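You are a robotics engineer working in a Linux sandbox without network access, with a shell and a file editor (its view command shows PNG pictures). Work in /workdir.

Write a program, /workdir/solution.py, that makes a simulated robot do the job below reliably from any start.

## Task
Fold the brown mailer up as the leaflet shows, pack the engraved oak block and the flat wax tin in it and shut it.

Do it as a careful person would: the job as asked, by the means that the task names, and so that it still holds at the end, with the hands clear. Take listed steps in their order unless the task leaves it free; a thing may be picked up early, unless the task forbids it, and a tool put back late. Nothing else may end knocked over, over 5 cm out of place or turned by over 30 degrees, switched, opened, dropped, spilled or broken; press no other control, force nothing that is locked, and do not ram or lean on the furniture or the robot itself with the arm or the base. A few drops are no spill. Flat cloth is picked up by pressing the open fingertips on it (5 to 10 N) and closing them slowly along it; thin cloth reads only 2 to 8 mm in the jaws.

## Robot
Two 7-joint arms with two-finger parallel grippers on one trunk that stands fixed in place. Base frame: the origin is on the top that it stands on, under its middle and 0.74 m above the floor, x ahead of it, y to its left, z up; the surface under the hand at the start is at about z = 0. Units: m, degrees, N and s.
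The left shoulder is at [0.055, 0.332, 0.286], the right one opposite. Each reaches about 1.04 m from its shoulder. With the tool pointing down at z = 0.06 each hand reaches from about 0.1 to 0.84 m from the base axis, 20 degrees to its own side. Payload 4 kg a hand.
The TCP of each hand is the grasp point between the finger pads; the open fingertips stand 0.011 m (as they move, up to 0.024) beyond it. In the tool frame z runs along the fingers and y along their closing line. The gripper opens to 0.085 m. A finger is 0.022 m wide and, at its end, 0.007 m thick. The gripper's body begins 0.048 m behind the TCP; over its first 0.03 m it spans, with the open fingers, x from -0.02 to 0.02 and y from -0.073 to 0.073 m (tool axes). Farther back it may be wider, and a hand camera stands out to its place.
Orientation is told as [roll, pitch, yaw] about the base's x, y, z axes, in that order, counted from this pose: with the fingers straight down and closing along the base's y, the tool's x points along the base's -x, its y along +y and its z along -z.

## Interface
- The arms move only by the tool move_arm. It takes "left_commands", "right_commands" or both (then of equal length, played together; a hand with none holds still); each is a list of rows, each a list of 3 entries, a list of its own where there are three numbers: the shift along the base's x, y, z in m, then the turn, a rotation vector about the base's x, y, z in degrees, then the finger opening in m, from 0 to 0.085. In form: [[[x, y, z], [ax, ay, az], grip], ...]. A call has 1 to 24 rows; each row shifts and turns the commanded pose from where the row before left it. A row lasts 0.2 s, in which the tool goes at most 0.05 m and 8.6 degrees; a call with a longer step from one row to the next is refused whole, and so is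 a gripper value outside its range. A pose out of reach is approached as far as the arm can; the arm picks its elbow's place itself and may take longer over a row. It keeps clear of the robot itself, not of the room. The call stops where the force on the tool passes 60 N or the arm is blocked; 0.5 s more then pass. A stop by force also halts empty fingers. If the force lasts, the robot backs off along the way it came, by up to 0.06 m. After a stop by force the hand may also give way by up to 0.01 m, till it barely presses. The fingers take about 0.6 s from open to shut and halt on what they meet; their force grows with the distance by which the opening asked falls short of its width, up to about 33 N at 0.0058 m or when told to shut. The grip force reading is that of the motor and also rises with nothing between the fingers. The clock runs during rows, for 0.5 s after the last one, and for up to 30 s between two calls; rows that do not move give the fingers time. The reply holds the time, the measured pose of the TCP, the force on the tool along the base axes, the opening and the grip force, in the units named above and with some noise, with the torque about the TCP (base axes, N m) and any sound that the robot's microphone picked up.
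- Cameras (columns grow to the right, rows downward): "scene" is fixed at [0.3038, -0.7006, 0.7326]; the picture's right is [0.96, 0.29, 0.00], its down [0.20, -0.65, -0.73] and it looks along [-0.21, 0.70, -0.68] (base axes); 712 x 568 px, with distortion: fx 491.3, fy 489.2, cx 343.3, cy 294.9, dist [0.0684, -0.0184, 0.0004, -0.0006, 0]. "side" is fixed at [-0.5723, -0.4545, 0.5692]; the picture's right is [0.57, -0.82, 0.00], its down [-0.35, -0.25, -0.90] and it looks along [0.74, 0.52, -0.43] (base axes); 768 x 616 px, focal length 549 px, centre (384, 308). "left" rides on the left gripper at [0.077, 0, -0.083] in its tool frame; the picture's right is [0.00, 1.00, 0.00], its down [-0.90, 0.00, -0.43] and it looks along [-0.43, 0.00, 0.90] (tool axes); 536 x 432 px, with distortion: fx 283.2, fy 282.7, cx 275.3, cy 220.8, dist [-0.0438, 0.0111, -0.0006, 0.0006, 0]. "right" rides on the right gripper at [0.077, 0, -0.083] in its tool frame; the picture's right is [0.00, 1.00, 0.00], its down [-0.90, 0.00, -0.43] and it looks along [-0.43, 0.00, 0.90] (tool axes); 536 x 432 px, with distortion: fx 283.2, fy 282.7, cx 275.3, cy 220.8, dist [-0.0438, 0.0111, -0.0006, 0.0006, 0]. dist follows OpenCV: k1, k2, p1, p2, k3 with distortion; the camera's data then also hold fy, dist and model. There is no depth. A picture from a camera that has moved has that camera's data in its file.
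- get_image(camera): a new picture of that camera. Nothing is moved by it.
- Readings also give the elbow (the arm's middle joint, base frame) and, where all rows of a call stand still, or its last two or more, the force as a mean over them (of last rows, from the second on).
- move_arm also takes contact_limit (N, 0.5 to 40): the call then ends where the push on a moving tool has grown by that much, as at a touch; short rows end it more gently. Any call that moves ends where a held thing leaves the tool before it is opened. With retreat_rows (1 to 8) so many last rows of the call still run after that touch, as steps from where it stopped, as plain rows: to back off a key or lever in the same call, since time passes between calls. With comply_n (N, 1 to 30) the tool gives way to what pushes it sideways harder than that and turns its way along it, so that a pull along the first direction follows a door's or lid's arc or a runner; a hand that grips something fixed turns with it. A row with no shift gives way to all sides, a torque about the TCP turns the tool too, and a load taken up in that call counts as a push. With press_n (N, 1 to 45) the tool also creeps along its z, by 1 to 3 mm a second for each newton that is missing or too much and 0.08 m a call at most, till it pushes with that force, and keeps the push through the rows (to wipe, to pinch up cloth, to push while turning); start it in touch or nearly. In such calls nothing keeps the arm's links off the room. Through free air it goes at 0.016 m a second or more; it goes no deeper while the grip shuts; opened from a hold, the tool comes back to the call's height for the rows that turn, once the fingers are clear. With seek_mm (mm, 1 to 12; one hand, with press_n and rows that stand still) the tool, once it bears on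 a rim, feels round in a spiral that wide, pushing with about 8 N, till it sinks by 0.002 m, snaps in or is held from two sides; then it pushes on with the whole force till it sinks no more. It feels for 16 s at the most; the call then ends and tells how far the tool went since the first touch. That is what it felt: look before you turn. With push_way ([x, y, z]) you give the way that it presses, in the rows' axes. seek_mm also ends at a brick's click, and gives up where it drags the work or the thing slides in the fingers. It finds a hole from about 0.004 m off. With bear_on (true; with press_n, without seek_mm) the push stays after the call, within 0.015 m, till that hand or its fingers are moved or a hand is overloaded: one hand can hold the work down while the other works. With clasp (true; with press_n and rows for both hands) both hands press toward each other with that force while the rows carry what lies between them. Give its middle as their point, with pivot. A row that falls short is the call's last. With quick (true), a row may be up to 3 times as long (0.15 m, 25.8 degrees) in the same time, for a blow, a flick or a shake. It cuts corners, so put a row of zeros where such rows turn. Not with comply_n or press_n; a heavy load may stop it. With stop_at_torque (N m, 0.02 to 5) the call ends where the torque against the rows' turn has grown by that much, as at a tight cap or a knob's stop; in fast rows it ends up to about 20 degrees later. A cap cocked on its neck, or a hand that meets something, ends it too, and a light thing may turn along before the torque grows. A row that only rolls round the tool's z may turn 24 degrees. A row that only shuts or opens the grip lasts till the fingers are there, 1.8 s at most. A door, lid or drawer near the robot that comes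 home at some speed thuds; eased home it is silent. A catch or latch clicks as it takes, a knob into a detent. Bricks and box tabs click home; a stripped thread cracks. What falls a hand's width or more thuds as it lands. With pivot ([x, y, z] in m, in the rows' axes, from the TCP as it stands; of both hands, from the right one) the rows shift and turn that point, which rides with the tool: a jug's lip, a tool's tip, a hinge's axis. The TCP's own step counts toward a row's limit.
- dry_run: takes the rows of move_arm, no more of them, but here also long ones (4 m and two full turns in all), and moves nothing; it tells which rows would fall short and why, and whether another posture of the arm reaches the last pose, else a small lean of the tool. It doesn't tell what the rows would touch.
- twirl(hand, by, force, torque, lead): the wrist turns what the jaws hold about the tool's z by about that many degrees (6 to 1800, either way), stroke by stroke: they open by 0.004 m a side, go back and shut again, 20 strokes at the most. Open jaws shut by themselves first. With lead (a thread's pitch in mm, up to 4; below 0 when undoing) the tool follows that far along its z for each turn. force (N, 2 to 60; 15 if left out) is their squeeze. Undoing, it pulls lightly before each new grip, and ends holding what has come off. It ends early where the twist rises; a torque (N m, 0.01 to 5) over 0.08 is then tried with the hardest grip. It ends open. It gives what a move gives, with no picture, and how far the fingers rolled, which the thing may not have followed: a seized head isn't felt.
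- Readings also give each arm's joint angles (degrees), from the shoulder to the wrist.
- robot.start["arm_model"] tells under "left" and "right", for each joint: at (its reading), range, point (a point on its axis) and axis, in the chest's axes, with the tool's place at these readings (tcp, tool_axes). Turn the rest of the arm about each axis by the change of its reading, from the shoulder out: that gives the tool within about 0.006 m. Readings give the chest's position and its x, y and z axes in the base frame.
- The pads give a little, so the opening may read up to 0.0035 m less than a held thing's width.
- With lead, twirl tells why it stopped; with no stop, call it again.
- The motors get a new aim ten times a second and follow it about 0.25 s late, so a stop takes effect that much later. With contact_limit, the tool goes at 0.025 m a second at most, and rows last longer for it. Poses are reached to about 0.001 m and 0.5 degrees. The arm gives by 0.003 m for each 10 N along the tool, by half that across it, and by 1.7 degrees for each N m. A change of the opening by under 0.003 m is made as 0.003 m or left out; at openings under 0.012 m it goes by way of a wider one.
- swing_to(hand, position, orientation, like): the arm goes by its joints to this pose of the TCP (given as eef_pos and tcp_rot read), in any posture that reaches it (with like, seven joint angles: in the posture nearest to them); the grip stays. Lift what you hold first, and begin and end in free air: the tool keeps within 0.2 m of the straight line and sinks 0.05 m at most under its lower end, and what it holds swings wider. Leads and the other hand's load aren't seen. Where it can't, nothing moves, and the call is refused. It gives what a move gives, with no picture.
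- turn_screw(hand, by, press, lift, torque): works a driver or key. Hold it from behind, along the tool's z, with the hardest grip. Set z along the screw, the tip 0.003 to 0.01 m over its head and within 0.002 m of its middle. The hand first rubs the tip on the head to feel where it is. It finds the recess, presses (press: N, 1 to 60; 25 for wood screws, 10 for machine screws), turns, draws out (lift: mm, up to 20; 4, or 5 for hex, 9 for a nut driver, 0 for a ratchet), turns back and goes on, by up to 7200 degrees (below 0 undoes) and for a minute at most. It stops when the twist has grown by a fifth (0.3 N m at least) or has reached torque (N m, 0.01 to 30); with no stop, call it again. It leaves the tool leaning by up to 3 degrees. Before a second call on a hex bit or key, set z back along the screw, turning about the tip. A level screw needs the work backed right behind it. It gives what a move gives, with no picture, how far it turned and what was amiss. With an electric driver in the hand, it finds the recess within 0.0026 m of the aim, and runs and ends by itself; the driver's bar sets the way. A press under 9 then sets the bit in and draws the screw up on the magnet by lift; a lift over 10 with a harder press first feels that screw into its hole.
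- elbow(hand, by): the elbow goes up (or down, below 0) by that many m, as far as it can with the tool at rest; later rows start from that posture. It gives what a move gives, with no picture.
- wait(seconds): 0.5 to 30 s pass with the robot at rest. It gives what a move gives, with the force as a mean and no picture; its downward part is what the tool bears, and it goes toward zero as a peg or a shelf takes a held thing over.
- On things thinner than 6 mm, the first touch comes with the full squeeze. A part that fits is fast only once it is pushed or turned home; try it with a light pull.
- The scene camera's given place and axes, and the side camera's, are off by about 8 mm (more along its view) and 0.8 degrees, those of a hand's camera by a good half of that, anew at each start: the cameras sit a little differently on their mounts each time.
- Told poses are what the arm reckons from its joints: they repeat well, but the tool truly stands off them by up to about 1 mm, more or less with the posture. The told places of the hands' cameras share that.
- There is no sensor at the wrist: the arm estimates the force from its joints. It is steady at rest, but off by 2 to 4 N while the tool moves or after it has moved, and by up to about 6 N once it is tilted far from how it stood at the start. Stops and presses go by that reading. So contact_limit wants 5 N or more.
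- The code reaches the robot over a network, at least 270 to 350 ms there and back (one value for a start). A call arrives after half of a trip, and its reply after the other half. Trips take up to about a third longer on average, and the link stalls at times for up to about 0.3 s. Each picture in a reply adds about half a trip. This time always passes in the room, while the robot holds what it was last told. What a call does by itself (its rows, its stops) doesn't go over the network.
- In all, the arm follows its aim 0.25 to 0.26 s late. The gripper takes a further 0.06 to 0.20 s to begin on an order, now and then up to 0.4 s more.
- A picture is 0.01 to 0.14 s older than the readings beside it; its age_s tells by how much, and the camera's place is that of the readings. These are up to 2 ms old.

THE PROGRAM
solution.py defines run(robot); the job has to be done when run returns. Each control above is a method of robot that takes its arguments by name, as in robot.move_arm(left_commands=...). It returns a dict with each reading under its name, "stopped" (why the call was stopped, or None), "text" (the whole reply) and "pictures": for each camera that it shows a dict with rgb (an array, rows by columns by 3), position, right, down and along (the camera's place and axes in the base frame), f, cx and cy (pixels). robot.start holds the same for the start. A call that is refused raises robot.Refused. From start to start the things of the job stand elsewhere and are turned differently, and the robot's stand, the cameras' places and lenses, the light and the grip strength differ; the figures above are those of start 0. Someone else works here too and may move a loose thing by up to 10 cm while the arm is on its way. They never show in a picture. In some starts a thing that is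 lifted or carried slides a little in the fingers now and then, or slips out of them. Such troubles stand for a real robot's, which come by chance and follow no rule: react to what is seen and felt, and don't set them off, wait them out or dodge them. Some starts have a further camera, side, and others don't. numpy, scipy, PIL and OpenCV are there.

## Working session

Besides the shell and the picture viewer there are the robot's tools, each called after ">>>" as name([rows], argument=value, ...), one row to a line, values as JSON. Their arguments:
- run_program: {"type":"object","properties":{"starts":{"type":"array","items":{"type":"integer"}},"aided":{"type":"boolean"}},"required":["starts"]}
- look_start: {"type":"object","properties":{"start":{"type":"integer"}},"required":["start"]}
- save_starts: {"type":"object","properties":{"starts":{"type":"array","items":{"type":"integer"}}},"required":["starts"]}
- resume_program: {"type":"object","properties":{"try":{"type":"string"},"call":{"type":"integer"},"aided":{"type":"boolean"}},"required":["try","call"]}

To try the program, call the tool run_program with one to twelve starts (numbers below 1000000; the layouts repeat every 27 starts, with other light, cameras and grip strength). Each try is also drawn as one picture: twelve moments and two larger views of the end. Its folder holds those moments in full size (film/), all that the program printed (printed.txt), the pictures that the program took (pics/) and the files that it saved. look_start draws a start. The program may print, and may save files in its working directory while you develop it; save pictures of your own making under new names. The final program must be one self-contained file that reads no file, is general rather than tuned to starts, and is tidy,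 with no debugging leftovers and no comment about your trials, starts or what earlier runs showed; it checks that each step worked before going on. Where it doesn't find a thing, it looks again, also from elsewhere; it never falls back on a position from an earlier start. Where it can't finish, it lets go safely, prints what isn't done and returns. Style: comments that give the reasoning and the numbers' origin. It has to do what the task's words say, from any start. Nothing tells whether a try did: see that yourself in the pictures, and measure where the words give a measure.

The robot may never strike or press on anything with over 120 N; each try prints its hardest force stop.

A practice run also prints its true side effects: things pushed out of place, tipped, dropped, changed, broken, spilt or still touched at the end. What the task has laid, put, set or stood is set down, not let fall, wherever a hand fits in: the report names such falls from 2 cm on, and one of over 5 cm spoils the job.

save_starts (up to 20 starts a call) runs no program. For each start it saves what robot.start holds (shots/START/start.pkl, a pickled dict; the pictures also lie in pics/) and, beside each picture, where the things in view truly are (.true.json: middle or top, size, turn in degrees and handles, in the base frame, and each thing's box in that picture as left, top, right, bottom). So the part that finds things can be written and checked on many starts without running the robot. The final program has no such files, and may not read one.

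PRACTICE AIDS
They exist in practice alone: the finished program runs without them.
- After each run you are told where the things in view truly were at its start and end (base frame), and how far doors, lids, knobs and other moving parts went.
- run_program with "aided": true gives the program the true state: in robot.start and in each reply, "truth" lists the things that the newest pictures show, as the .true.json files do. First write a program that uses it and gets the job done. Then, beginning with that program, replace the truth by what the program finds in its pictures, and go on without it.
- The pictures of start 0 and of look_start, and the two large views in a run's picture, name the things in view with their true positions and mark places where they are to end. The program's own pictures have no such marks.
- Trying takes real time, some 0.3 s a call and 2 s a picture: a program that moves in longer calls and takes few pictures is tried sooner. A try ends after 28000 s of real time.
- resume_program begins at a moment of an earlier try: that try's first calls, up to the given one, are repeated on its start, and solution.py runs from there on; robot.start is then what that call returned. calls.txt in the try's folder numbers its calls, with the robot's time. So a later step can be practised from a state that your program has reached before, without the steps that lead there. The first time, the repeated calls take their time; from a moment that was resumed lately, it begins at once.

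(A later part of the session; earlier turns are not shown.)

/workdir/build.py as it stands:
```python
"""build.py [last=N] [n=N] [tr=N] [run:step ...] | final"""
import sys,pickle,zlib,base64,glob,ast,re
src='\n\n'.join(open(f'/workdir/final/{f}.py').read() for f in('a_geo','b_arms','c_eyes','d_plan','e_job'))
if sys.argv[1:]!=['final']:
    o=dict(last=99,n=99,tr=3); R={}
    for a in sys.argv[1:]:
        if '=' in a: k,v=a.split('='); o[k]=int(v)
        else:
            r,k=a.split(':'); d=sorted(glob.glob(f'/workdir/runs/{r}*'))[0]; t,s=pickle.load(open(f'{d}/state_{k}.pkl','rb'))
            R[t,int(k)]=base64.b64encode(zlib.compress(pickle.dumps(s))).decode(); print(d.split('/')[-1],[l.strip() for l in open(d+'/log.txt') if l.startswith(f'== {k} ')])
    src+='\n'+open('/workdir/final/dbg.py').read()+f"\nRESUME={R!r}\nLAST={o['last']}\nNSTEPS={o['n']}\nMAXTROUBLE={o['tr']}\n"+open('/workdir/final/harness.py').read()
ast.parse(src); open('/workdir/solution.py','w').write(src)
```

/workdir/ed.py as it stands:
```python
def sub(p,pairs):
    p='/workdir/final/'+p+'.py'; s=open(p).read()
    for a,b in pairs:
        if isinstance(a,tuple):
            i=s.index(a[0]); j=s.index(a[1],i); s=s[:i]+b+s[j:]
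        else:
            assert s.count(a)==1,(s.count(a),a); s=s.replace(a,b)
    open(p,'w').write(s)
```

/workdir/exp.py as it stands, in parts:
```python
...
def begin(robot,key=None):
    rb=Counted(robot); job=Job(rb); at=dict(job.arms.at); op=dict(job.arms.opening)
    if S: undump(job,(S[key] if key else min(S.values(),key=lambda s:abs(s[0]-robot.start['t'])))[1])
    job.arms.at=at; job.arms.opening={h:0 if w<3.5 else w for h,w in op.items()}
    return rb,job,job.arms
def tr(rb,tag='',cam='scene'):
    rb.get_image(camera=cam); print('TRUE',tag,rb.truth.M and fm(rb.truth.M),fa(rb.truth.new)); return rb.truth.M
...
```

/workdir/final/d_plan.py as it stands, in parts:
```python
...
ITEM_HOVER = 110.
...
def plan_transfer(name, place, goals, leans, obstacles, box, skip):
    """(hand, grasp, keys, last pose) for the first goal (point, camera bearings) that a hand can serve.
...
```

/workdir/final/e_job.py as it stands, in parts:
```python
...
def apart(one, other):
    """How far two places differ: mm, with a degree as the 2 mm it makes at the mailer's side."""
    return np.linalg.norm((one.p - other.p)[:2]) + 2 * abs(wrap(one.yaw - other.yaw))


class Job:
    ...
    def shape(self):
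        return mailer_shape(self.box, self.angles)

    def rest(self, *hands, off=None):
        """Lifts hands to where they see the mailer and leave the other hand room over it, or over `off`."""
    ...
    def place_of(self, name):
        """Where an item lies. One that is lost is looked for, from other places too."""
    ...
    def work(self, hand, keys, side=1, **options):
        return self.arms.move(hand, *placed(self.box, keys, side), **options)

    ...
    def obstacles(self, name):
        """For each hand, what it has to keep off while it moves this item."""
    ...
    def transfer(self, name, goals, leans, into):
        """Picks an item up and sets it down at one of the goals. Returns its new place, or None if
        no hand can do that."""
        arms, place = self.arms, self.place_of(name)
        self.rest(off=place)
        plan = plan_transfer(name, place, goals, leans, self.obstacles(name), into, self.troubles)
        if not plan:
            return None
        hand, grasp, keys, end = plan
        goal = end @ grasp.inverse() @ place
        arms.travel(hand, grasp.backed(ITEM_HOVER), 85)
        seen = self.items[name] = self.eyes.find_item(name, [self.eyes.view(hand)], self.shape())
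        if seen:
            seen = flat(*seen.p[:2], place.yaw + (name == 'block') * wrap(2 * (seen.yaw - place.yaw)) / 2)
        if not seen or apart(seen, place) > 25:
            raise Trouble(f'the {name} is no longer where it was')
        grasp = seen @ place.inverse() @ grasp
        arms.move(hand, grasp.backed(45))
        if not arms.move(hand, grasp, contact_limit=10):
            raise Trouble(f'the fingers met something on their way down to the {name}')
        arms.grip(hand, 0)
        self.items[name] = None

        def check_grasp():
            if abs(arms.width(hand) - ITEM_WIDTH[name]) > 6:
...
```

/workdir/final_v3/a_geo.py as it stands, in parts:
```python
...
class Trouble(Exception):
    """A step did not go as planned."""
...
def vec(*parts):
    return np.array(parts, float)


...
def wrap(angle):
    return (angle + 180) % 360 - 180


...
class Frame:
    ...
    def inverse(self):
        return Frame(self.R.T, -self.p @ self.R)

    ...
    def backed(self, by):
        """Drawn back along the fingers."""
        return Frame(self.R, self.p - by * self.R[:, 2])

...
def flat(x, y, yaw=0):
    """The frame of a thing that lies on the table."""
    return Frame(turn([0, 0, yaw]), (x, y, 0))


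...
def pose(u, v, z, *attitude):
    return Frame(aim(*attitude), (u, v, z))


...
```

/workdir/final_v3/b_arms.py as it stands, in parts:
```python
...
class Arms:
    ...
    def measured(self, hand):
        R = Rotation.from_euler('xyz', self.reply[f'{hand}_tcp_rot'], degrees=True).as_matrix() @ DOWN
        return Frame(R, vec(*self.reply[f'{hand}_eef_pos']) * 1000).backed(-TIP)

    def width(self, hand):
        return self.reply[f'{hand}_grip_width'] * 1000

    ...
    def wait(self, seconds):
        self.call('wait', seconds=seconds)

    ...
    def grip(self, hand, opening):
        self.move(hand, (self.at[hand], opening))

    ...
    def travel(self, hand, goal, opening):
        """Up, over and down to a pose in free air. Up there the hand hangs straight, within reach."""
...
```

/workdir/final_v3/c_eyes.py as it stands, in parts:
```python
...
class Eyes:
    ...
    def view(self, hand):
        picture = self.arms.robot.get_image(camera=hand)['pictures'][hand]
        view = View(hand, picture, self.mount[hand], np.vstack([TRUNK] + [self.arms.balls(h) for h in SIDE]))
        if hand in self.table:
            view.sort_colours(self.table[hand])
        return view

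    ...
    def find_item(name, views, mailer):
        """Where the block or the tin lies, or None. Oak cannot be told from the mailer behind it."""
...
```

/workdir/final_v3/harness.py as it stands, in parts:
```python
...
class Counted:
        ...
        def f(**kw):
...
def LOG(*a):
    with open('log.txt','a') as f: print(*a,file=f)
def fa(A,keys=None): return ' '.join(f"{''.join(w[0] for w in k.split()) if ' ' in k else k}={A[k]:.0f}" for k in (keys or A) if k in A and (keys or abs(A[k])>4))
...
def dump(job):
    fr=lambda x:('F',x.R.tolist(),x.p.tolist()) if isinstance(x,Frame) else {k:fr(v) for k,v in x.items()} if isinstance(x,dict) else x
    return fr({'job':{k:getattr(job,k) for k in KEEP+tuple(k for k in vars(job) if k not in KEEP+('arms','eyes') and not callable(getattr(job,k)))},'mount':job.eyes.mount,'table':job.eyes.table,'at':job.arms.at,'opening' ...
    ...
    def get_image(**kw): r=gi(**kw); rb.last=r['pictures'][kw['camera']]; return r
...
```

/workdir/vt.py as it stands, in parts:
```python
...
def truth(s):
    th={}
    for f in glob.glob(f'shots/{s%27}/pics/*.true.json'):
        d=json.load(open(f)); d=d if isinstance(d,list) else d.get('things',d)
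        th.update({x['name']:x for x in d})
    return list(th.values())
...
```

View /workdir/runs/068_start13/film.png

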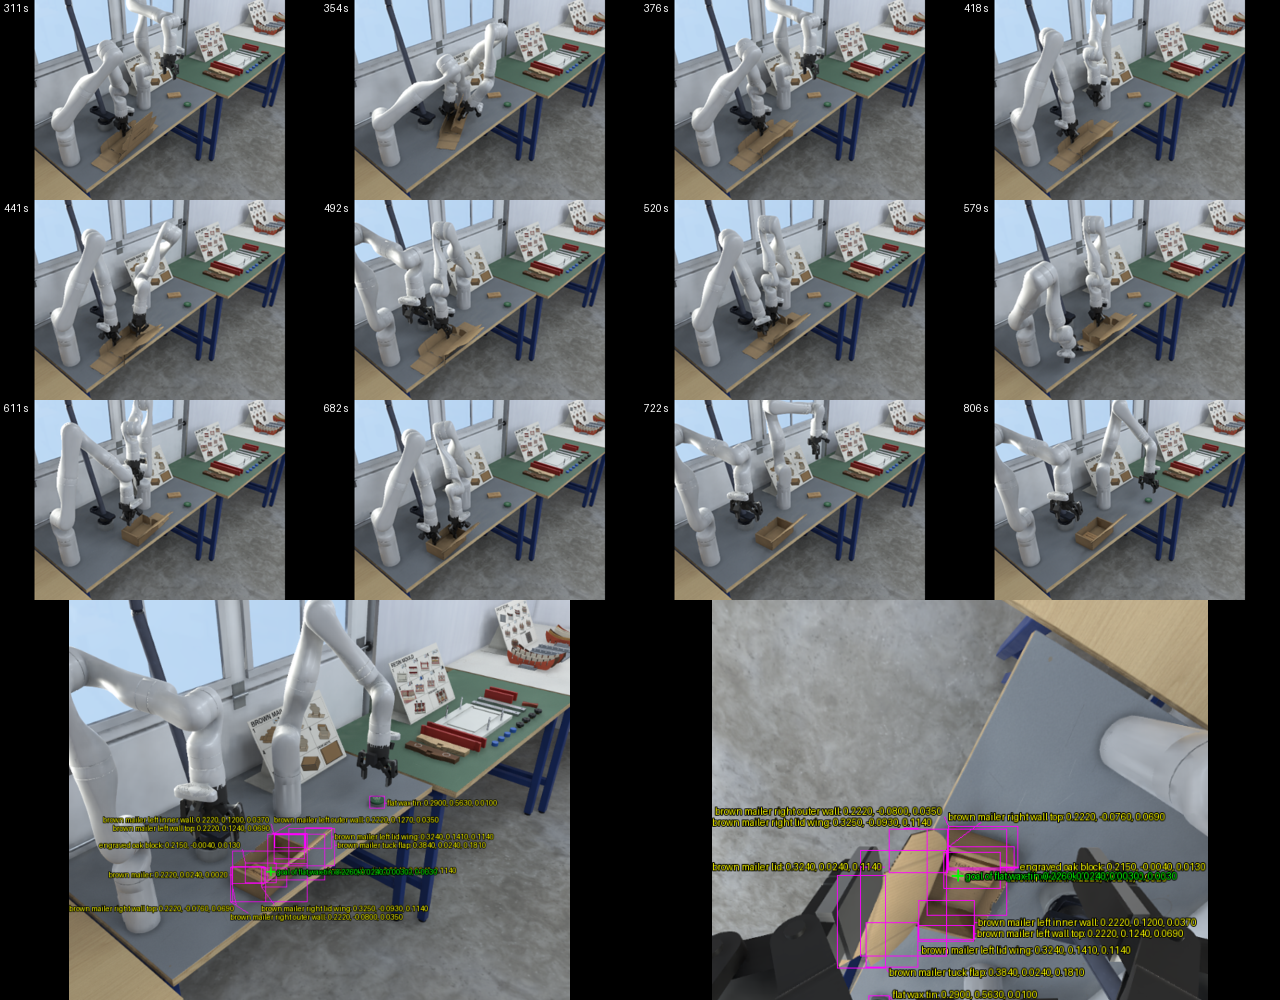

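```bash
cd /workdir; cat > e8.py <<'EOF'
from ed import sub
sub('e_job',[(("        arms, place = self.arms, self.place_of(name)\n","        grasp = seen @ place.inverse() @ grasp"),
"""        arms = self.arms
        for _ in range(3):
            place = self.place_of(name)
            self.rest(off=place)
            plan = plan_transfer(name, place, goals, leans, self.obstacles(name), into, self.troubles)
            if not plan:
                return None
            hand, grasp, keys, end = plan
            arms.travel(hand, grasp.backed(ITEM_HOVER), 85)
            seen = self.items[name] = self.eyes.find_item(name, [self.eyes.view(hand)], self.shape())
            if seen:   # either end of the block will do, and the tin is round
                seen = flat(*seen.p[:2], place.yaw + (name == 'block') * wrap(2 * (seen.yaw - place.yaw)) / 2)
                if apart(seen, place) < 25:
                    break
        else:
            raise Trouble(f'the {name} is not where it was seen')
        goal = end @ grasp.inverse() @ place
""")])
EOF
python3 e8.py; python3 build.py tr=2 068_start13:9; grep -n " 767.0" runs/068_start13/calls.txt
```

```text
068_start13 ['== 9 pack the tin call 151 t 767.0']
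280:280 767.0 s swing_to
```

>>> resume_program(try="068_start13", call=280, aided=true)

```text
start 13: the program ran to its end; ended at 991 s after 73 calls; force stops 0; side effects: none; picture: runs/069_start13/film.png
truly, at the start (base frame, m): brown mailer middle [0.171, 0.139, 0.002], turned 103.0 degrees; engraved oak block middle [0.059, -0.208, 0.01], turned 34.0 degrees; brown mailer inside top [0.167, 0.139, 0.003], turned 103.0 degrees; flat wax tin middle [0.314, 0.508, 0.01], turned 35.0 degrees; brown mailer left front ear middle [0.292, 0.037, 0.002], turned to -0.0 degrees (shut 90.0, open 0.0); brown mailer left wall top middle [0.211, -0.03, 0.002], turned to 0.0 degrees (shut 90.0, open 0.0); brown mailer left outer wall middle [0.203, 0.006, 0.002], turned to 0.0 degrees (shut 90.0, open 0.0); brown mailer left inner wall middle [0.22, -0.065, 0.002], turned to 0.0 degrees (shut 90.0, open 0.0); brown mailer front wall middle [0.263, 0.162, 0.002], turned to 0.0 degrees (shut 90.0, open 0.0); brown mailer left back ear middle [0.109, -0.006, 0.002], turned to 0.0 degrees (shut 90.0, open 0.0); brown mailer right front ear middle [0.232, 0.285, 0.002], turned to -0.0 degrees (shut 90.0, open 0.0); brown mailer back wall middle [0.078, 0.117, 0.002], turned to -0.0 degrees (shut 90.0, open 0.0); brown mailer right outer wall middle [0.139, 0.273, 0.002], turned to 0.0 degrees (shut 90.0, open 0.0); brown mailer left lid wing middle [0.014, -0.018, 0.002], turned to 0.0 degrees (shut 90.0, open 0.0); brown mailer right wall top middle [0.13, 0.309, 0.002], turned to 0.0 degrees (shut 90.0, open 0.0)
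truly, at the end (base frame, m): brown mailer middle [0.222, 0.024, 0.002], turned -90.0 degrees; engraved oak block middle [0.215, -0.005, 0.013], turned -180.0 degrees; brown mailer inside top [0.226, 0.024, 0.003], turned -90.0 degrees; flat wax tin middle [0.29, 0.522, 0.01], turned 33.0 degrees; brown mailer right lid wing middle [0.328, -0.094, 0.113], turned to 0.0 degrees (shut 90.0, open 0.0); brown mailer right inner wall middle [0.222, -0.107, 0.072], turned to 62.7 degrees (shut 90.0, open 0.0); brown mailer tuck flap middle [0.389, 0.023, 0.178], turned to -0.6 degrees (shut 90.0, open 0.0); brown mailer right wall top middle [0.222, -0.132, 0.048], turned to 37.9 degrees (shut 90.0, open 0.0); brown mailer right back ear middle [0.258, -0.08, 0.035], turned to 82.9 degrees (shut 90.0, open 0.0); brown mailer lid middle [0.328, 0.023, 0.112], turned to -40.2 degrees (shut 90.0, open 0.0); brown mailer right outer wall middle [0.222, -0.105, 0.023], turned to 40.2 degrees (shut 90.0, open 0.0); brown mailer left lid wing middle [0.328, 0.14, 0.113], turned to 0.3 degrees (shut 90.0, open 0.0); mailer leaflet middle [-0.109, 0.612, 0.133], turned 86.0 degrees; brown mailer left wall top middle [0.223, 0.124, 0.068], turned to 93.2 degrees (shut 90.0, open 0.0); brown mailer left back ear middle [0.258, 0.124, 0.035], turned to 89.5 degrees (shut 90.0, open 0.0); brown mailer left outer wall middle [0.223, 0.127, 0.035], turned to 89.6 degrees (shut 90.0, open 0.0)
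truly, parts that move: brown mailer left front ear turns from 90 (shut) to 0 (open) degrees: -0 at the start, -0 to 147.1 on the way, 89.5 at the end; brown mailer left wall top turns from 90 (shut) to 0 (open) degrees: 0 at the start, 0 to 98.3 on the way, 93.2 at the end; brown mailer left outer wall turns from 90 (shut) to 0 (open) degrees: 0 at the start, 0 to 90.5 on the way, 89.6 at the end; brown mailer left inner wall turns from 90 (shut) to 0 (open) degrees: 0 at the start, 0 to 111.3 on the way, 86.2 at the end; brown mailer front wall turns from 90 (shut) to 0 (open) degrees: 0 at the start, 0 to 89.9 on the way, 89.9 at the end; brown mailer left back ear turns from 90 (shut) to 0 (open) degrees: 0 at the start, -44.3 to 146.3 on the way, 89.5 at the end; brown mailer right front ear turns from 90 (shut) to 0 (open) degrees: -0 at the start, -0 to 143.4 on the way, 85.9 at the end; brown mailer back wall turns from 90 (shut) to 0 (open) degrees: -0 at the start, -0 to 88.8 on the way, 87.4 at the end
Trying to pack the tin: the tin is not in the fingers.
Trying to pack the tin: the tin did not go into its place.
Trying to pack the tin: the tin did not go into its place.
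```

```bash
cd /workdir; cat runs/069_start13/log.txt | cut -c1-220; sed -n 205,218p runs/069_start13/calls.txt;  sed -n 205,218p runs/068_start13/calls.txt
```

```text
== 9 pack the tin call 0 t 771.3
  item tin c4 (310.4,506.2,0.9) | true [314. 508.  10.] 35.0
!! trouble at call 7 
 look  2s c13 t807 (220.2,20.7,-0.3) lid=-41 | err(-2.3,-3.2,-0.3) true ri=63 rt=38 rbe=83 lid=-40 ro=40 rfe=86 lt=93 lbe=90 lo=90 li=86 lfe=90
  item tin c30 (288.3,522.3,0.6) | true [290. 525.  10.] 33.0
  item tin c35 (288.7,520.8,0.9) | true [290. 525.  10.] 33.0
 look r 1s c41 t901 (216.8,-6.3,0.7) lid=-38 | err(-5.7,-30.3,0.7) true ri=63 rt=38 rbe=83 lid=-40 ro=40 rfe=86 lt=93 lbe=90 lo=90 li=86 lfe=90 front=90 back=87
   call 43 move_arm: stopped in row 15 (left hand): the force on the tool changed by as much as was asked; the commanded pose now l []
   call 47 move_arm: stopped in row 8 (left hand): the force on the tool changed by as much as was asked; the commanded pose now li []
!! trouble at call 49 
 look  1s c55 t934 (220.2,21.0,-0.2) lid=-41 | err(-2.3,-2.9,-0.2) true ri=63 rt=38 rbe=83 lid=-40 ro=40 rfe=86 lt=93 lbe=90 lo=90 li=86 lfe=90 front=90 back=87
  item tin c59 (289.4,521.9,-0.2) | true [290. 524.  10.] 33.0
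 look r 1s c65 t966 (216.6,-5.1,0.6) lid=-39 | err(-5.9,-29.1,0.6) true ri=63 rt=38 rbe=83 lid=-40 ro=40 rfe=86 lt=93 lbe=90 lo=90 li=86 lfe=90 front=90 back=87
   call 67 move_arm: stopped in row 16 (left hand): the force on the tool changed by as much as was asked; the commanded pose now l []
   call 71 move_arm: stopped in row 8 (left hand): the force on the tool changed by as much as was asked; the commanded pose now li []
!! trouble at call 73 
end call 73 t 991.2
205 588.3 s move_arm
206 589.9 s move_arm
207 591.4 s move_arm
208 593.0 s move_arm
209 594.6 s move_arm
210 597.0 s move_arm
211 598.4 s move_arm
212 599.9 s move_arm
213 600.9 s move_arm
214 602.5 s move_arm
215 605.4 s wait
216 606.7 s move_arm
217 608.1 s move_arm
218 609.8 s move_arm
205 586.1 s move_arm
206 587.7 s move_arm
207 589.2 s move_arm
208 590.8 s move_arm
209 592.4 s move_arm
210 594.6 s move_arm
211 596.0 s move_arm
212 597.5 s move_arm
213 598.5 s move_arm
214 600.1 s move_arm
215 603.0 s wait
216 604.3 s move_arm
217 605.7 s move_arm
218 607.4 s move_arm
```

View /workdir/runs/069_start13/film.png

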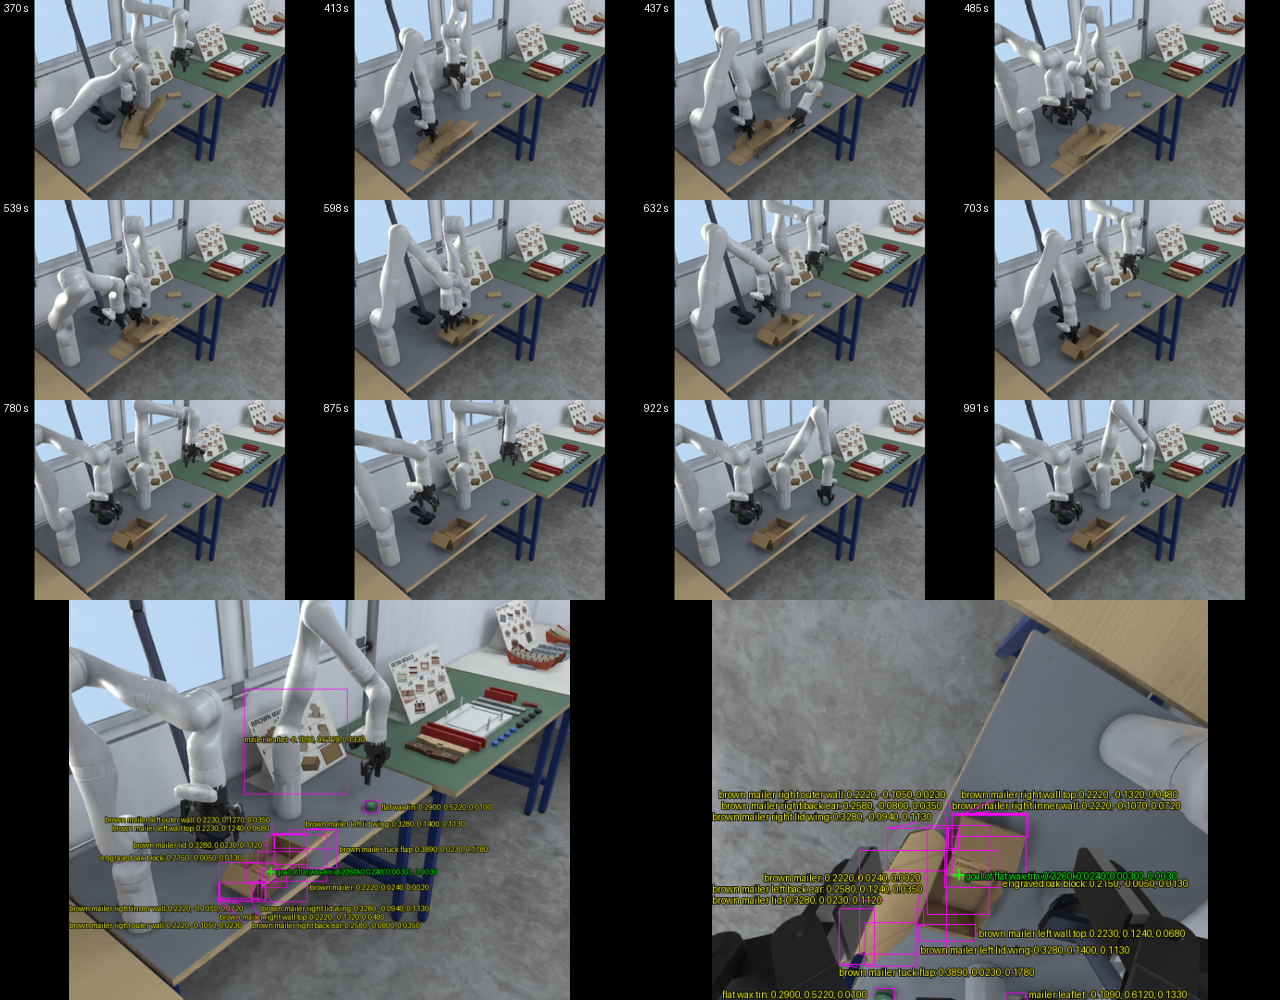

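```bash
cd /workdir; cat > e8.py <<'EOF'
from ed import sub
sub('e_job',[(("        # The outer pad stays on the outer wall","        if not arms.clicks:"),
"""        # The outer pad stays on the outer wall while the inner one draws the inner wall to it.
        self.work(hand, [(pose(0, 106 - opening / 2, 16, 0, 0, 0), opening) for opening in (30, 24, 18)], side)
        # Then the pads slide down the pinched wall and drag the tabs into their slots.
        for _ in range(3):
            self.work(hand, [(pose(0, 99, 24, 0, 0, 0), 17)], side)
            self.work(hand, [(pose(0, 100, 24, 0, 0, 0), 0)], side)
            self.work(hand, [pose(0, 100, -2, 0, 0, 0)], side, step=2)
            self.work(hand, [pose(0, 100, 7, 0, 0, 0)], side)
            if arms.clicks:
                break
        arms.grip(hand, 40)
        self.work(hand, [pose(0, 101, 90, 0, 0, 0)], side)
        if not arms.clicks:   # a push on top, 7 mm past the touch
            arms.grip(hand, 0)
            self.work(hand, [pose(10, 98, 78, 0, 0, 0)], side)
            self.work(hand, [pose(10, 98, 63, 0, 0, 0)], side, step=3)
            arms.wait(2)
        self.work(hand, [pose(0, 98, 130, 0, 0, 0)], side)
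""")])
EOF
python3 e8.py; cat > x1.py <<'EOF'
def save(rb,job,k): pickle.dump((rb.t,dump(job)),open(f'state_{k}.pkl','wb')); LOG(f'== {k} call',rb.n,'t',rb.t)
def run(robot):
    rb,job,a=begin(robot)
    play=a.play
    def go(f,*x):
        try: f(*x)
        except Trouble as e: print(e)
        a.play=play; tr(rb)
    def p2(plan,step=35,**o):
        r=play(plan,step,**o); h=[h for h in plan if h!=job.holder]
        if h and a.at[h[0]].p[2]<60:
            h=h[0]; rep=a.reply; rb.get_image(camera='scene'); M=rb.truth.M; LOG(f'c{rb.n}',np.round(M.inverse()(a.measured(h).p)),np.round(vec(*rep[h+'_force'])),round(a.width(h)),fa(rb.truth.ang,['back',h+' outer',h+' top',h+' inner']))
        return r
    a.play=p2
    go(job.roll_wall,'right'); save(rb,job,7); a.play=p2
    go(job.roll_wall,'left'); save(rb,job,8)
EOF
python3 exp.py x1.py 068_start13:6; grep -n " 553.2" runs/068_start13/calls.txt
```

```text
191:191 553.2 s swing_to
```

>>> resume_program(try="068_start13", call=192, aided=true)

```text
start 13: the program ran to its end; ended at 704 s after 86 calls; force stops 0; side effects: sample mailer front is still touched; picture: runs/070_start13/film.png
truly, at the start (base frame, m): brown mailer middle [0.171, 0.139, 0.002], turned 103.0 degrees; engraved oak block middle [0.059, -0.208, 0.01], turned 34.0 degrees; brown mailer inside top [0.167, 0.139, 0.003], turned 103.0 degrees; flat wax tin middle [0.314, 0.508, 0.01], turned 35.0 degrees; brown mailer left front ear middle [0.292, 0.037, 0.002], turned to -0.0 degrees (shut 90.0, open 0.0); brown mailer left wall top middle [0.211, -0.03, 0.002], turned to 0.0 degrees (shut 90.0, open 0.0); brown mailer left outer wall middle [0.203, 0.006, 0.002], turned to 0.0 degrees (shut 90.0, open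 0.0); brown mailer left inner wall middle [0.22, -0.065, 0.002], turned to 0.0 degrees (shut 90.0, open 0.0); brown mailer front wall middle [0.263, 0.162, 0.002], turned to 0.0 degrees (shut 90.0, open 0.0); brown mailer left back ear middle [0.109, -0.006, 0.002], turned to 0.0 degrees (shut 90.0, open 0.0); brown mailer right front ear middle [0.232, 0.285, 0.002], turned to -0.0 degrees (shut 90.0, open 0.0); brown mailer back wall middle [0.078, 0.117, 0.002], turned to -0.0 degrees (shut 90.0, open 0.0); brown mailer right outer wall middle [0.139, 0.273, 0.002], turned to 0.0 degrees (shut 90.0, open 0.0); brown mailer left lid wing middle [0.014, -0.018, 0.002], turned to 0.0 degrees (shut 90.0, open 0.0); brown mailer right wall top middle [0.13, 0.309, 0.002], turned to 0.0 degrees (shut 90.0, open 0.0)
truly, at the end (base frame, m): brown mailer middle [0.231, -0.064, 0.002], turned -90.0 degrees; engraved oak block middle [0.162, 0.57, 0.01], turned 45.0 degrees; brown mailer inside top [0.235, -0.064, 0.003], turned -90.0 degrees; flat wax tin middle [0.314, 0.508, 0.01], turned 35.0 degrees; brown mailer front wall middle [0.17, -0.064, 0.035], turned to 89.9 degrees (shut 90.0, open 0.0); brown mailer right front ear middle [0.198, -0.164, 0.034], turned to 89.6 degrees (shut 90.0, open 0.0); brown mailer right inner wall middle [0.232, -0.161, 0.037], turned to 99.7 degrees (shut 90.0, open 0.0); brown mailer right outer wall middle [0.232, -0.168, 0.035], turned to 89.7 degrees (shut 90.0, open 0.0); brown mailer left wall top middle [0.232, 0.036, 0.069], turned to 81.6 degrees (shut 90.0, open 0.0); brown mailer right wall top middle [0.232, -0.164, 0.069], turned to 79.6 degrees (shut 90.0, open 0.0); brown mailer right back ear middle [0.266, -0.164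, 0.034], turned to 89.6 degrees (shut 90.0, open 0.0); brown mailer left lid wing middle [0.334, 0.053, 0.114], turned to 0.3 degrees (shut 90.0, open 0.0); brown mailer left inner wall middle [0.232, 0.032, 0.037], turned to 97.7 degrees (shut 90.0, open 0.0); brown mailer left outer wall middle [0.232, 0.039, 0.035], turned to 89.6 degrees (shut 90.0, open 0.0); brown mailer left back ear middle [0.266, 0.036, 0.034], turned to 89.5 degrees (shut 90.0, open 0.0); brown mailer left front ear middle [0.198, 0.036, 0.034], turned to 89.6 degrees (shut 90.0, open 0.0)
truly, parts that move: brown mailer left front ear turns from 90 (shut) to 0 (open) degrees: -0 at the start, -0 to 147.1 on the way, 89.6 at the end; brown mailer left wall top turns from 90 (shut) to 0 (open) degrees: 0 at the start, 0 to 98.1 on the way, 81.6 at the end; brown mailer left outer wall turns from 90 (shut) to 0 (open) degrees: 0 at the start, 0 to 90.1 on the way, 89.6 at the end; brown mailer left inner wall turns from 90 (shut) to 0 (open) degrees: 0 at the start, 0 to 109.4 on the way, 97.7 at the end; brown mailer front wall turns from 90 (shut) to 0 (open) degrees: 0 at the start, 0 to 90.1 on the way, 89.9 at the end; brown mailer left back ear turns from 90 (shut) to 0 (open) degrees: 0 at the start, -44.3 to 146.3 on the way, 89.5 at the end; brown mailer right front ear turns from 90 (shut) to 0 (open) degrees: -0 at the start, -0 to 143.4 on the way, 89.6 at the end; brown mailer back wall turns from 90 (shut) to 0 (open) degrees: -0 at the start, -0 to 88.9 on the way, 88.9 at the end
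TRUE  (231.8,68.8,0.0) front=90 lfe=85 rt=80 lbe=83 ri=100 ro=90 rbe=90 rfe=90 back=88
TRUE  (231.1,-64.2,0.0) front=90 rfe=90 ri=100 ro=90 lt=82 rt=80 rbe=90 li=98 lo=90 lbe=90 lfe=90
```

```bash
cd /workdir; cat runs/070_start13/log.txt | cut -c1-220
```

```text
c9 [  -8. -283.   12.] [-0.  1. -2.] 0 back=80 ro=0 rt=0 ri=-0
c12 [ -11. -247.    8.] [ 0. -0. -2.] 0 back=80 ro=0 rt=0 ri=-0
c14 [ -14. -227.   30.] [-1. -1. -3.] 0 back=80 ro=16 rt=9 ri=8
c16 [ -1. -88.  10.] [-2.  1.  2.] 41 back=82 ro=89 rt=72 ri=82
c18 [ -1. -98.  16.] [-1.  2. -1.] 18 back=82 ro=90 rt=71 ri=103
c20 [   0. -100.   24.] [-1.  2. -2.] 18 back=83 ro=90 rt=68 ri=106
c22 [   1. -100.   24.] [-1.  2.  0.] 10 back=83 ro=90 rt=70 ri=110
c24 [   1. -100.   10.] [-3. -1. 29.] 9 back=83 ro=90 rt=75 ri=106
c26 [   1. -100.   10.] [-0.  3.  6.] 9 back=84 ro=90 rt=76 ri=104
c28 [  -0. -103.   24.] [-0.  0. -1.] 17 back=83 ro=90 rt=74 ri=105
c30 [  -1. -100.   25.] [-1.  2. -1.] 9 back=83 ro=90 rt=74 ri=106
   call 31 move_arm: None ['heard: click, click']
c32 [   1. -100.   10.] [-3. -1. 28.] 9 back=87 ro=90 rt=81 ri=100
c34 [   0. -100.   10.] [-1.  3.  5.] 9 back=87 ro=90 rt=81 ri=100
c36 [   1. -101.   10.] [-1. -0.  0.] 40 back=88 ro=90 rt=80 ri=100
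== 7 call 39 t 615.7
c41 [-61.  43.   5.] [0. 0. 4.] 40 back=88 lo=0 lt=0 li=-0
c54 [-63. -48.   5.] [-0. -0.  1.] 55 back=88 ro=90 rt=80 ri=100
c56 [-62. -47.   5.] [-0. -0.  1.] 3 back=88 ro=90 rt=80 ri=100
c64 [ -8. 277.  12.] [ 1. -1.  2.] 0 back=88 lo=0 lt=-0 li=-0
c67 [-14. 241.   9.] [ 0. -1.  0.] 0 back=88 lo=0 lt=-0 li=-0
c69 [-14. 220.  31.] [ 0. -1.  0.] 0 back=88 lo=18 lt=9 li=8
c71 [ 0. 83. 11.] [1. 2. 5.] 43 back=88 lo=89 lt=98 li=50
c73 [ 0. 94. 17.] [-0. -4.  3.] 22 back=88 lo=89 lt=82 li=85
c75 [-0. 95. 23.] [-0. -4. -2.] 18 back=88 lo=89 lt=76 li=95
c77 [  0. 100.  23.] [-0. -2. -0.] 10 back=88 lo=90 lt=71 li=109
   call 78 move_arm: None ['heard: click, click']
c79 [  1. 100.   8.] [-0.  7. 28.] 9 back=89 lo=90 lt=82 li=99
c81 [  1. 100.   8.] [2. 3. 4.] 9 back=89 lo=90 lt=82 li=99
c83 [-0. 98.  7.] [0. 0. 3.] 40 back=89 lo=90 lt=82 li=98
== 8 call 86 t 703.7
```

```bash
cd /workdir; cat > e8.py <<'EOF'
from ed import sub
sub('e_job',[("""        for _ in range(3):
            self.work(hand, [(pose(0, 99, 24""","""        for _ in range(4):
            self.work(hand, [(pose(0, 99, 24"""),("[pose(0, 100, -2, 0, 0, 0)], side, step=2)","[pose(0, 100, -3, 0, 0, 0)], side, step=1.5)")])
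EOF
python3 e8.py; python3 build.py tr=3 070_start13:8; tail -2 runs/070_start13/calls.txt
```

```text
070_start13 ['== 8 call 86 t 703.7']
277 703.7 s move_arm
278 704.1 s get_image
```

>>> resume_program(try="070_start13", call=278, aided=true)

```text
start 13: the program ran to its end; ended at 1361 s after 245 calls; force stops 0; side effects: none; picture: runs/071_start13/film.png
truly, at the start (base frame, m): brown mailer middle [0.171, 0.139, 0.002], turned 103.0 degrees; engraved oak block middle [0.059, -0.208, 0.01], turned 34.0 degrees; brown mailer inside top [0.167, 0.139, 0.003], turned 103.0 degrees; flat wax tin middle [0.314, 0.508, 0.01], turned 35.0 degrees; brown mailer left front ear middle [0.292, 0.037, 0.002], turned to -0.0 degrees (shut 90.0, open 0.0); brown mailer left wall top middle [0.211, -0.03, 0.002], turned to 0.0 degrees (shut 90.0, open 0.0); brown mailer left outer wall middle [0.203, 0.006, 0.002], turned to 0.0 degrees (shut 90.0, open 0.0); brown mailer left inner wall middle [0.22, -0.065, 0.002], turned to 0.0 degrees (shut 90.0, open 0.0); brown mailer front wall middle [0.263, 0.162, 0.002], turned to 0.0 degrees (shut 90.0, open 0.0); brown mailer left back ear middle [0.109, -0.006, 0.002], turned to 0.0 degrees (shut 90.0, open 0.0); brown mailer right front ear middle [0.232, 0.285, 0.002], turned to -0.0 degrees (shut 90.0, open 0.0); brown mailer back wall middle [0.078, 0.117, 0.002], turned to -0.0 degrees (shut 90.0, open 0.0); brown mailer right outer wall middle [0.139, 0.273, 0.002], turned to 0.0 degrees (shut 90.0, open 0.0); brown mailer left lid wing middle [0.014, -0.018, 0.002], turned to 0.0 degrees (shut 90.0, open 0.0); brown mailer right wall top middle [0.13, 0.309, 0.002], turned to 0.0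 degrees (shut 90.0, open 0.0)
truly, at the end (base frame, m): brown mailer middle [0.152, 0.019, 0.002], turned -89.0 degrees; engraved oak block middle [0.143, -0.009, 0.013], turned -179.0 degrees; brown mailer inside top [0.156, 0.019, 0.003], turned -89.0 degrees; flat wax tin middle [0.137, 0.06, 0.013], turned 81.0 degrees; brown mailer left lid wing middle [0.191, 0.125, 0.129], turned to 57.8 degrees (shut 90.0, open 0.0); brown mailer right lid wing middle [0.193, -0.086, 0.129], turned to 58.6 degrees (shut 90.0, open 0.0); brown mailer tuck flap middle [0.183, 0.019, 0.189], turned to 88.1 degrees (shut 90.0, open 0.0); brown mailer lid middle [0.213, 0.02, 0.128], turned to 1.5 degrees (shut 90.0, open 0.0); brown mailer left wall top middle [0.151, 0.119, 0.069], turned to 81.8 degrees (shut 90.0, open 0.0); brown mailer left back ear middle [0.185, 0.119, 0.034], turned to 89.5 degrees (shut 90.0, open 0.0); brown mailer right wall top middle [0.153, -0.081, 0.069], turned to 79.9 degrees (shut 90.0, open 0.0); brown mailer left outer wall middle [0.151, 0.122, 0.035], turned to 89.6 degrees (shut 90.0, open 0.0); brown mailer left inner wall middle [0.151, 0.115, 0.037], turned to 97.5 degrees (shut 90.0, open 0.0); brown mailer right outer wall middle [0.153, -0.085, 0.035], turned to 89.7 degrees (shut 90.0, open 0.0); brown mailer right inner wall middle [0.153, -0.077, 0.037], turned to 99.3 degrees (shut 90.0, open 0.0); brown mailer left front ear middle [0.117, 0.119, 0.034], turned to 89.6 degrees (shut 90.0, open 0.0)
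truly, parts that move: brown mailer left front ear turns from 90 (shut) to 0 (open) degrees: -0 at the start, -0 to 89.7 on the way, 89.6 at the end; brown mailer left wall top turns from 90 (shut) to 0 (open) degrees: 0 at the start, 0 to 98.1 on the way, 81.8 at the end; brown mailer left outer wall turns from 90 (shut) to 0 (open) degrees: 0 at the start, 0 to 90.1 on the way, 89.6 at the end; brown mailer left inner wall turns from 90 (shut) to 0 (open) degrees: 0 at the start, 0 to 109.4 on the way, 97.5 at the end; brown mailer front wall turns from 90 (shut) to 0 (open) degrees: 0 at the start, 0 to 90.2 on the way, 90 at the end; brown mailer left back ear turns from 90 (shut) to 0 (open) degrees: 0 at the start, 0 to 89.7 on the way, 89.5 at the end; brown mailer right front ear turns from 90 (shut) to 0 (open) degrees: -0 at the start, -0 to 89.6 on the way, 89.6 at the end; brown mailer back wall turns from 90 (shut) to 0 (open) degrees: -0 at the start, -0 to 91.1 on the way, 89.2 at the end
Trying to pack the tin: the fingers met something on their way down to the tin.
Trying to tuck the lid in: the lid did not stay shut.
Trying to tuck the lid in: the lid did not stay shut.
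Trying to tuck the lid in: the lid did not stay shut.
```

```bash
cd /workdir; cat runs/071_start13/log.txt | cut -c1-250
```

```text
== 8 pack the block call 0 t 704.1
 >carry c3 (222.0,20.0,0.0)
  item block c13 (159.6,567.5,45.8) | true [162. 570.  10.] 45.0
 look r 0s c19 t753 (218.1,21.2,0.1) lid=-39 | err(-3.7,-1.2,0.1) true rt=80 lid=-40 rbe=90 ro=90 ri=100 rfe=90 back=89 front=90 lt=82 li=98 lo=90 lbe=90
   call 21 move_arm: stopped in row 19 (left hand): the force on the tool changed by as much as was asked; the commanded pose now l []
== 9 pack the tin call 26 t 779.3
  item tin c30 (310.3,506.4,-0.5) | true [314. 508.  10.] 35.0
   call 32 move_arm: stopped in row 2 (left hand): the force on the tool changed by as much as was asked; the commanded pose now li []
!! trouble at call 32 
 look  0s c37 t808 (219.1,20.1,0.0) lid=-38 | err(-2.9,-2.2,0.0) true rt=80 lid=-40 rbe=90 ro=90 ri=100 rfe=90 back=89 front=90 lt=82 li=98 lo=90 lbe=90 lfe=90
  item tin c41 (288.1,561.0,-0.3) | true [290. 564.  10.] 36.0
  item tin c46 (288.3,559.7,-1.6) | true [290. 564.  10.] 36.0
 look r 0s c52 t845 (219.4,20.9,-0.0) lid=-38 | err(-2.4,-1.5,-0.0) true rt=80 lid=-40 rbe=90 ro=90 ri=100 rfe=90 back=89 front=90 lt=82 li=98 lo=90 lbe=90 lfe=90
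   call 54 move_arm: stopped in row 19 (left hand): the force on the tool changed by as much as was asked; the commanded pose now l []
== 10 stand the lid upright call 59 t 873.6
 >pinch c59 right [-61.4 -55.   35. ] 90
 look rl 0s c63 t883 (221.4,20.4,0.1) lid=-36 | err(-0.4,-2.0,0.1) true rt=80 lid=-40 rbe=90 ro=90 ri=100 rfe=90 back=89 front=90 lt=82 li=98 lo=90 lbe=90 lfe=90
 >carry c66 (212.0,55.0,0.0)
 look l 0s c69 t895 (212.0,52.9,-0.0) lid=-38 | err(0.2,-3.1,-0.0) true rt=80 lid=-40 rbe=90 ro=90 ri=100 rfe=90 back=89 front=90 lt=82 li=98 lo=90 lbe=90 lfe=90
 look l 0s c77 t935 (212.0,52.6,-0.0) lid=1 | err(0.2,-3.4,-0.0) true rt=80 rbe=90 ro=90 ri=100 rfe=90 back=91 front=90 lt=82 li=98 lo=90 lbe=90 lfe=90
  measured lid=1 | true lid=-3
== 11 crease the wings call 77 t 935.1
 >carry c78 (222.0,20.0,0.0)
 look  0s c86 t954 (219.9,20.8,0.1) lid=1 | err(-2.1,-2.5,0.1) true rt=80 rbe=90 ro=90 ri=100 rfe=90 back=91 front=90 lt=82 li=98 lo=90 lbe=90 lfe=90
 look  0s c103 t1008 (218.9,18.3,1.5) lid=3 | err(-1.5,-2.0,0.5) true rw=60 rt=79 rbe=90 ro=90 ri=100 rfe=90 back=91 front=90 lt=82 li=98 lo=90 lbe=90 lw=58 lfe=90
  measured lw=60 | true lw=58
  measured rw=60 | true rw=60
== 12 crease the tuck call 103 t 1007.5
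 >pinch c103 right [-61.4 -55.   35. ] 90
 look rl 0s c107 t1018 (219.9,18.7,1.5) lid=3 | err(-0.6,-1.6,0.5) true rw=60 rt=79 rbe=90 ro=90 ri=100 rfe=90 back=91 front=90 lt=82 li=98 lo=90 lbe=90 lw=58 lfe=90
 >carry c110 (212.0,55.0,0.0)
 look l 0s c113 t1030 (212.0,53.7,-0.0) lid=2 | err(-0.2,-3.1,-0.0) true rw=60 rt=79 rbe=90 ro=90 ri=100 rfe=90 back=90 front=90 lt=82 li=98 lo=90 lbe=90 lw=58 lfe=90
 look l 0s c126 t1070 (212.0,53.2,-0.0) lid=-13 | err(-0.2,-3.6,-0.0) true rw=60 rt=78 lid=-15 rbe=90 ro=90 ri=101 rfe=90 back=90 front=90 lt=82 li=98 lo=90 lbe=90 lw=58 lfe=90
  measured tuck=50 | true tuck=1
== 13 stand the lid upright again call 126 t 1070.0
 >carry c126 (212.0,55.0,0.0)
 look l 0s c128 t1073 (212.0,55.6,-0.0) lid=-13 | err(-0.2,-3.2,-0.0) true rw=60 rt=78 lid=-15 rbe=90 ro=90 ri=101 rfe=90 back=90 front=90 lt=82 li=98 lo=90 lbe=90 lw=58 lfe=90
 look l 0s c137 t1114 (212.0,55.6,-0.0) lid=-1 | err(-0.2,-2.6,-0.0) true rw=58 rt=80 lid=-5 rbe=90 ro=90 ri=100 rfe=90 back=91 front=90 lt=82 li=98 lo=90 lbe=90 lw=58 lfe=90
  measured lid=1 | true lid=-5
 >carry c138 (222.0,20.0,0.0)
== 14 lower the lid with its wings inside call 144 t 1132.7
 look  0s c146 t1133 (219.9,20.3,0.2) lid=-2 | err(-2.1,-2.7,0.2) true rw=58 tuck=49 rt=80 lid=-5 rbe=90 ro=90 ri=100 rfe=90 back=91 front=90 lt=82 li=98 lo=90 lbe=90 lw=58 lfe=90
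 look  0s c152 t1145 (220.3,20.7,0.0) lid=-1 | err(-1.7,-2.3,0.0) true rw=58 tuck=49 rt=80 lid=-5 rbe=90 ro=90 ri=100 rfe=90 back=91 front=90 lt=82 li=98 lo=90 lbe=90 lw=58 lfe=90
 look  0s c166 t1180 (211.7,18.7,0.5) lid=47 | err(-2.3,-2.6,0.5) true rw=88 tuck=49 rt=80 lid=43 rbe=90 ro=90 ri=100 rfe=90 back=91 front=90 lt=82 li=98 lo=90 lbe=90 lw=88 lfe=90
  measured lid=47 | true lid=43
== 15 tuck the lid in call 166 t 1179.5
 look lr 0s c170 t1186 (211.5,19.7,0.4) lid=46 | err(-2.4,-1.8,0.4) true rw=88 tuck=49 rt=80 lid=43 rbe=90 ro=90 ri=100 rfe=90 back=91 front=90 lt=82 li=98 lo=90 lbe=90 lw=88 lfe=90
 look  2s c191 t1237 (190.5,18.4,0.5) lid=91 | err(-1.8,-2.6,0.5) true rw=60 tuck=79 rt=80 rbe=90 ro=90 ri=99 rfe=90 back=91 front=90 lt=82 li=98 lo=90 lbe=90 lw=58 lfe=90
  measured lid=30 tuck=90 | true lid=2 tuck=79
!! trouble at call 191 
 look  0s c193 t1237 (190.5,18.9,0.5) lid=30 | err(-1.8,-2.1,0.5) true rw=60 tuck=79 rt=80 rbe=90 ro=90 ri=99 rfe=90 back=91 front=90 lt=82 li=98 lo=90 lbe=90 lw=58 lfe=90
 look lr 1s c197 t1246 (190.2,19.1,0.5) lid=30 | err(-2.2,-1.9,0.5) true rw=60 tuck=79 rt=80 rbe=90 ro=90 ri=99 rfe=90 back=89 front=90 lt=82 li=98 lo=90 lbe=90 lw=58 lfe=90
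 look  1s c218 t1299 (171.3,17.2,0.6) lid=91 | err(-1.7,-2.5,0.6) true rw=59 tuck=86 rt=80 rbe=90 ro=90 ri=99 rfe=90 back=89 front=90 lt=82 li=98 lo=90 lbe=90 lw=58 lfe=90
  measured lid=50 tuck=90 | true lid=2 tuck=86
!! trouble at call 218 
 look  0s c220 t1299 (171.1,17.3,0.7) lid=51 | err(-1.9,-2.3,0.7) true rw=59 tuck=86 rt=80 rbe=90 ro=90 ri=99 rfe=90 back=89 front=90 lt=82 li=98 lo=90 lbe=90 lw=58 lfe=90
 look lr 1s c224 t1308 (170.7,17.8,0.5) lid=52 | err(-2.2,-1.9,0.5) true rw=59 tuck=86 rt=80 rbe=90 ro=90 ri=99 rfe=90 back=89 front=90 lt=82 li=98 lo=90 lbe=90 lw=58 lfe=90
 look  1s c245 t1359 (149.9,16.5,0.9) lid=91 | err(-2.1,-2.5,-0.1) true rw=59 tuck=88 rt=80 rbe=90 ro=90 ri=99 rfe=90 back=89 front=90 lt=82 li=98 lo=90 lbe=90 lw=58 lfe=90
  measured lid=45 tuck=90 | true lid=2 tuck=88
!! trouble at call 245 
end call 245 t 1359.3
```

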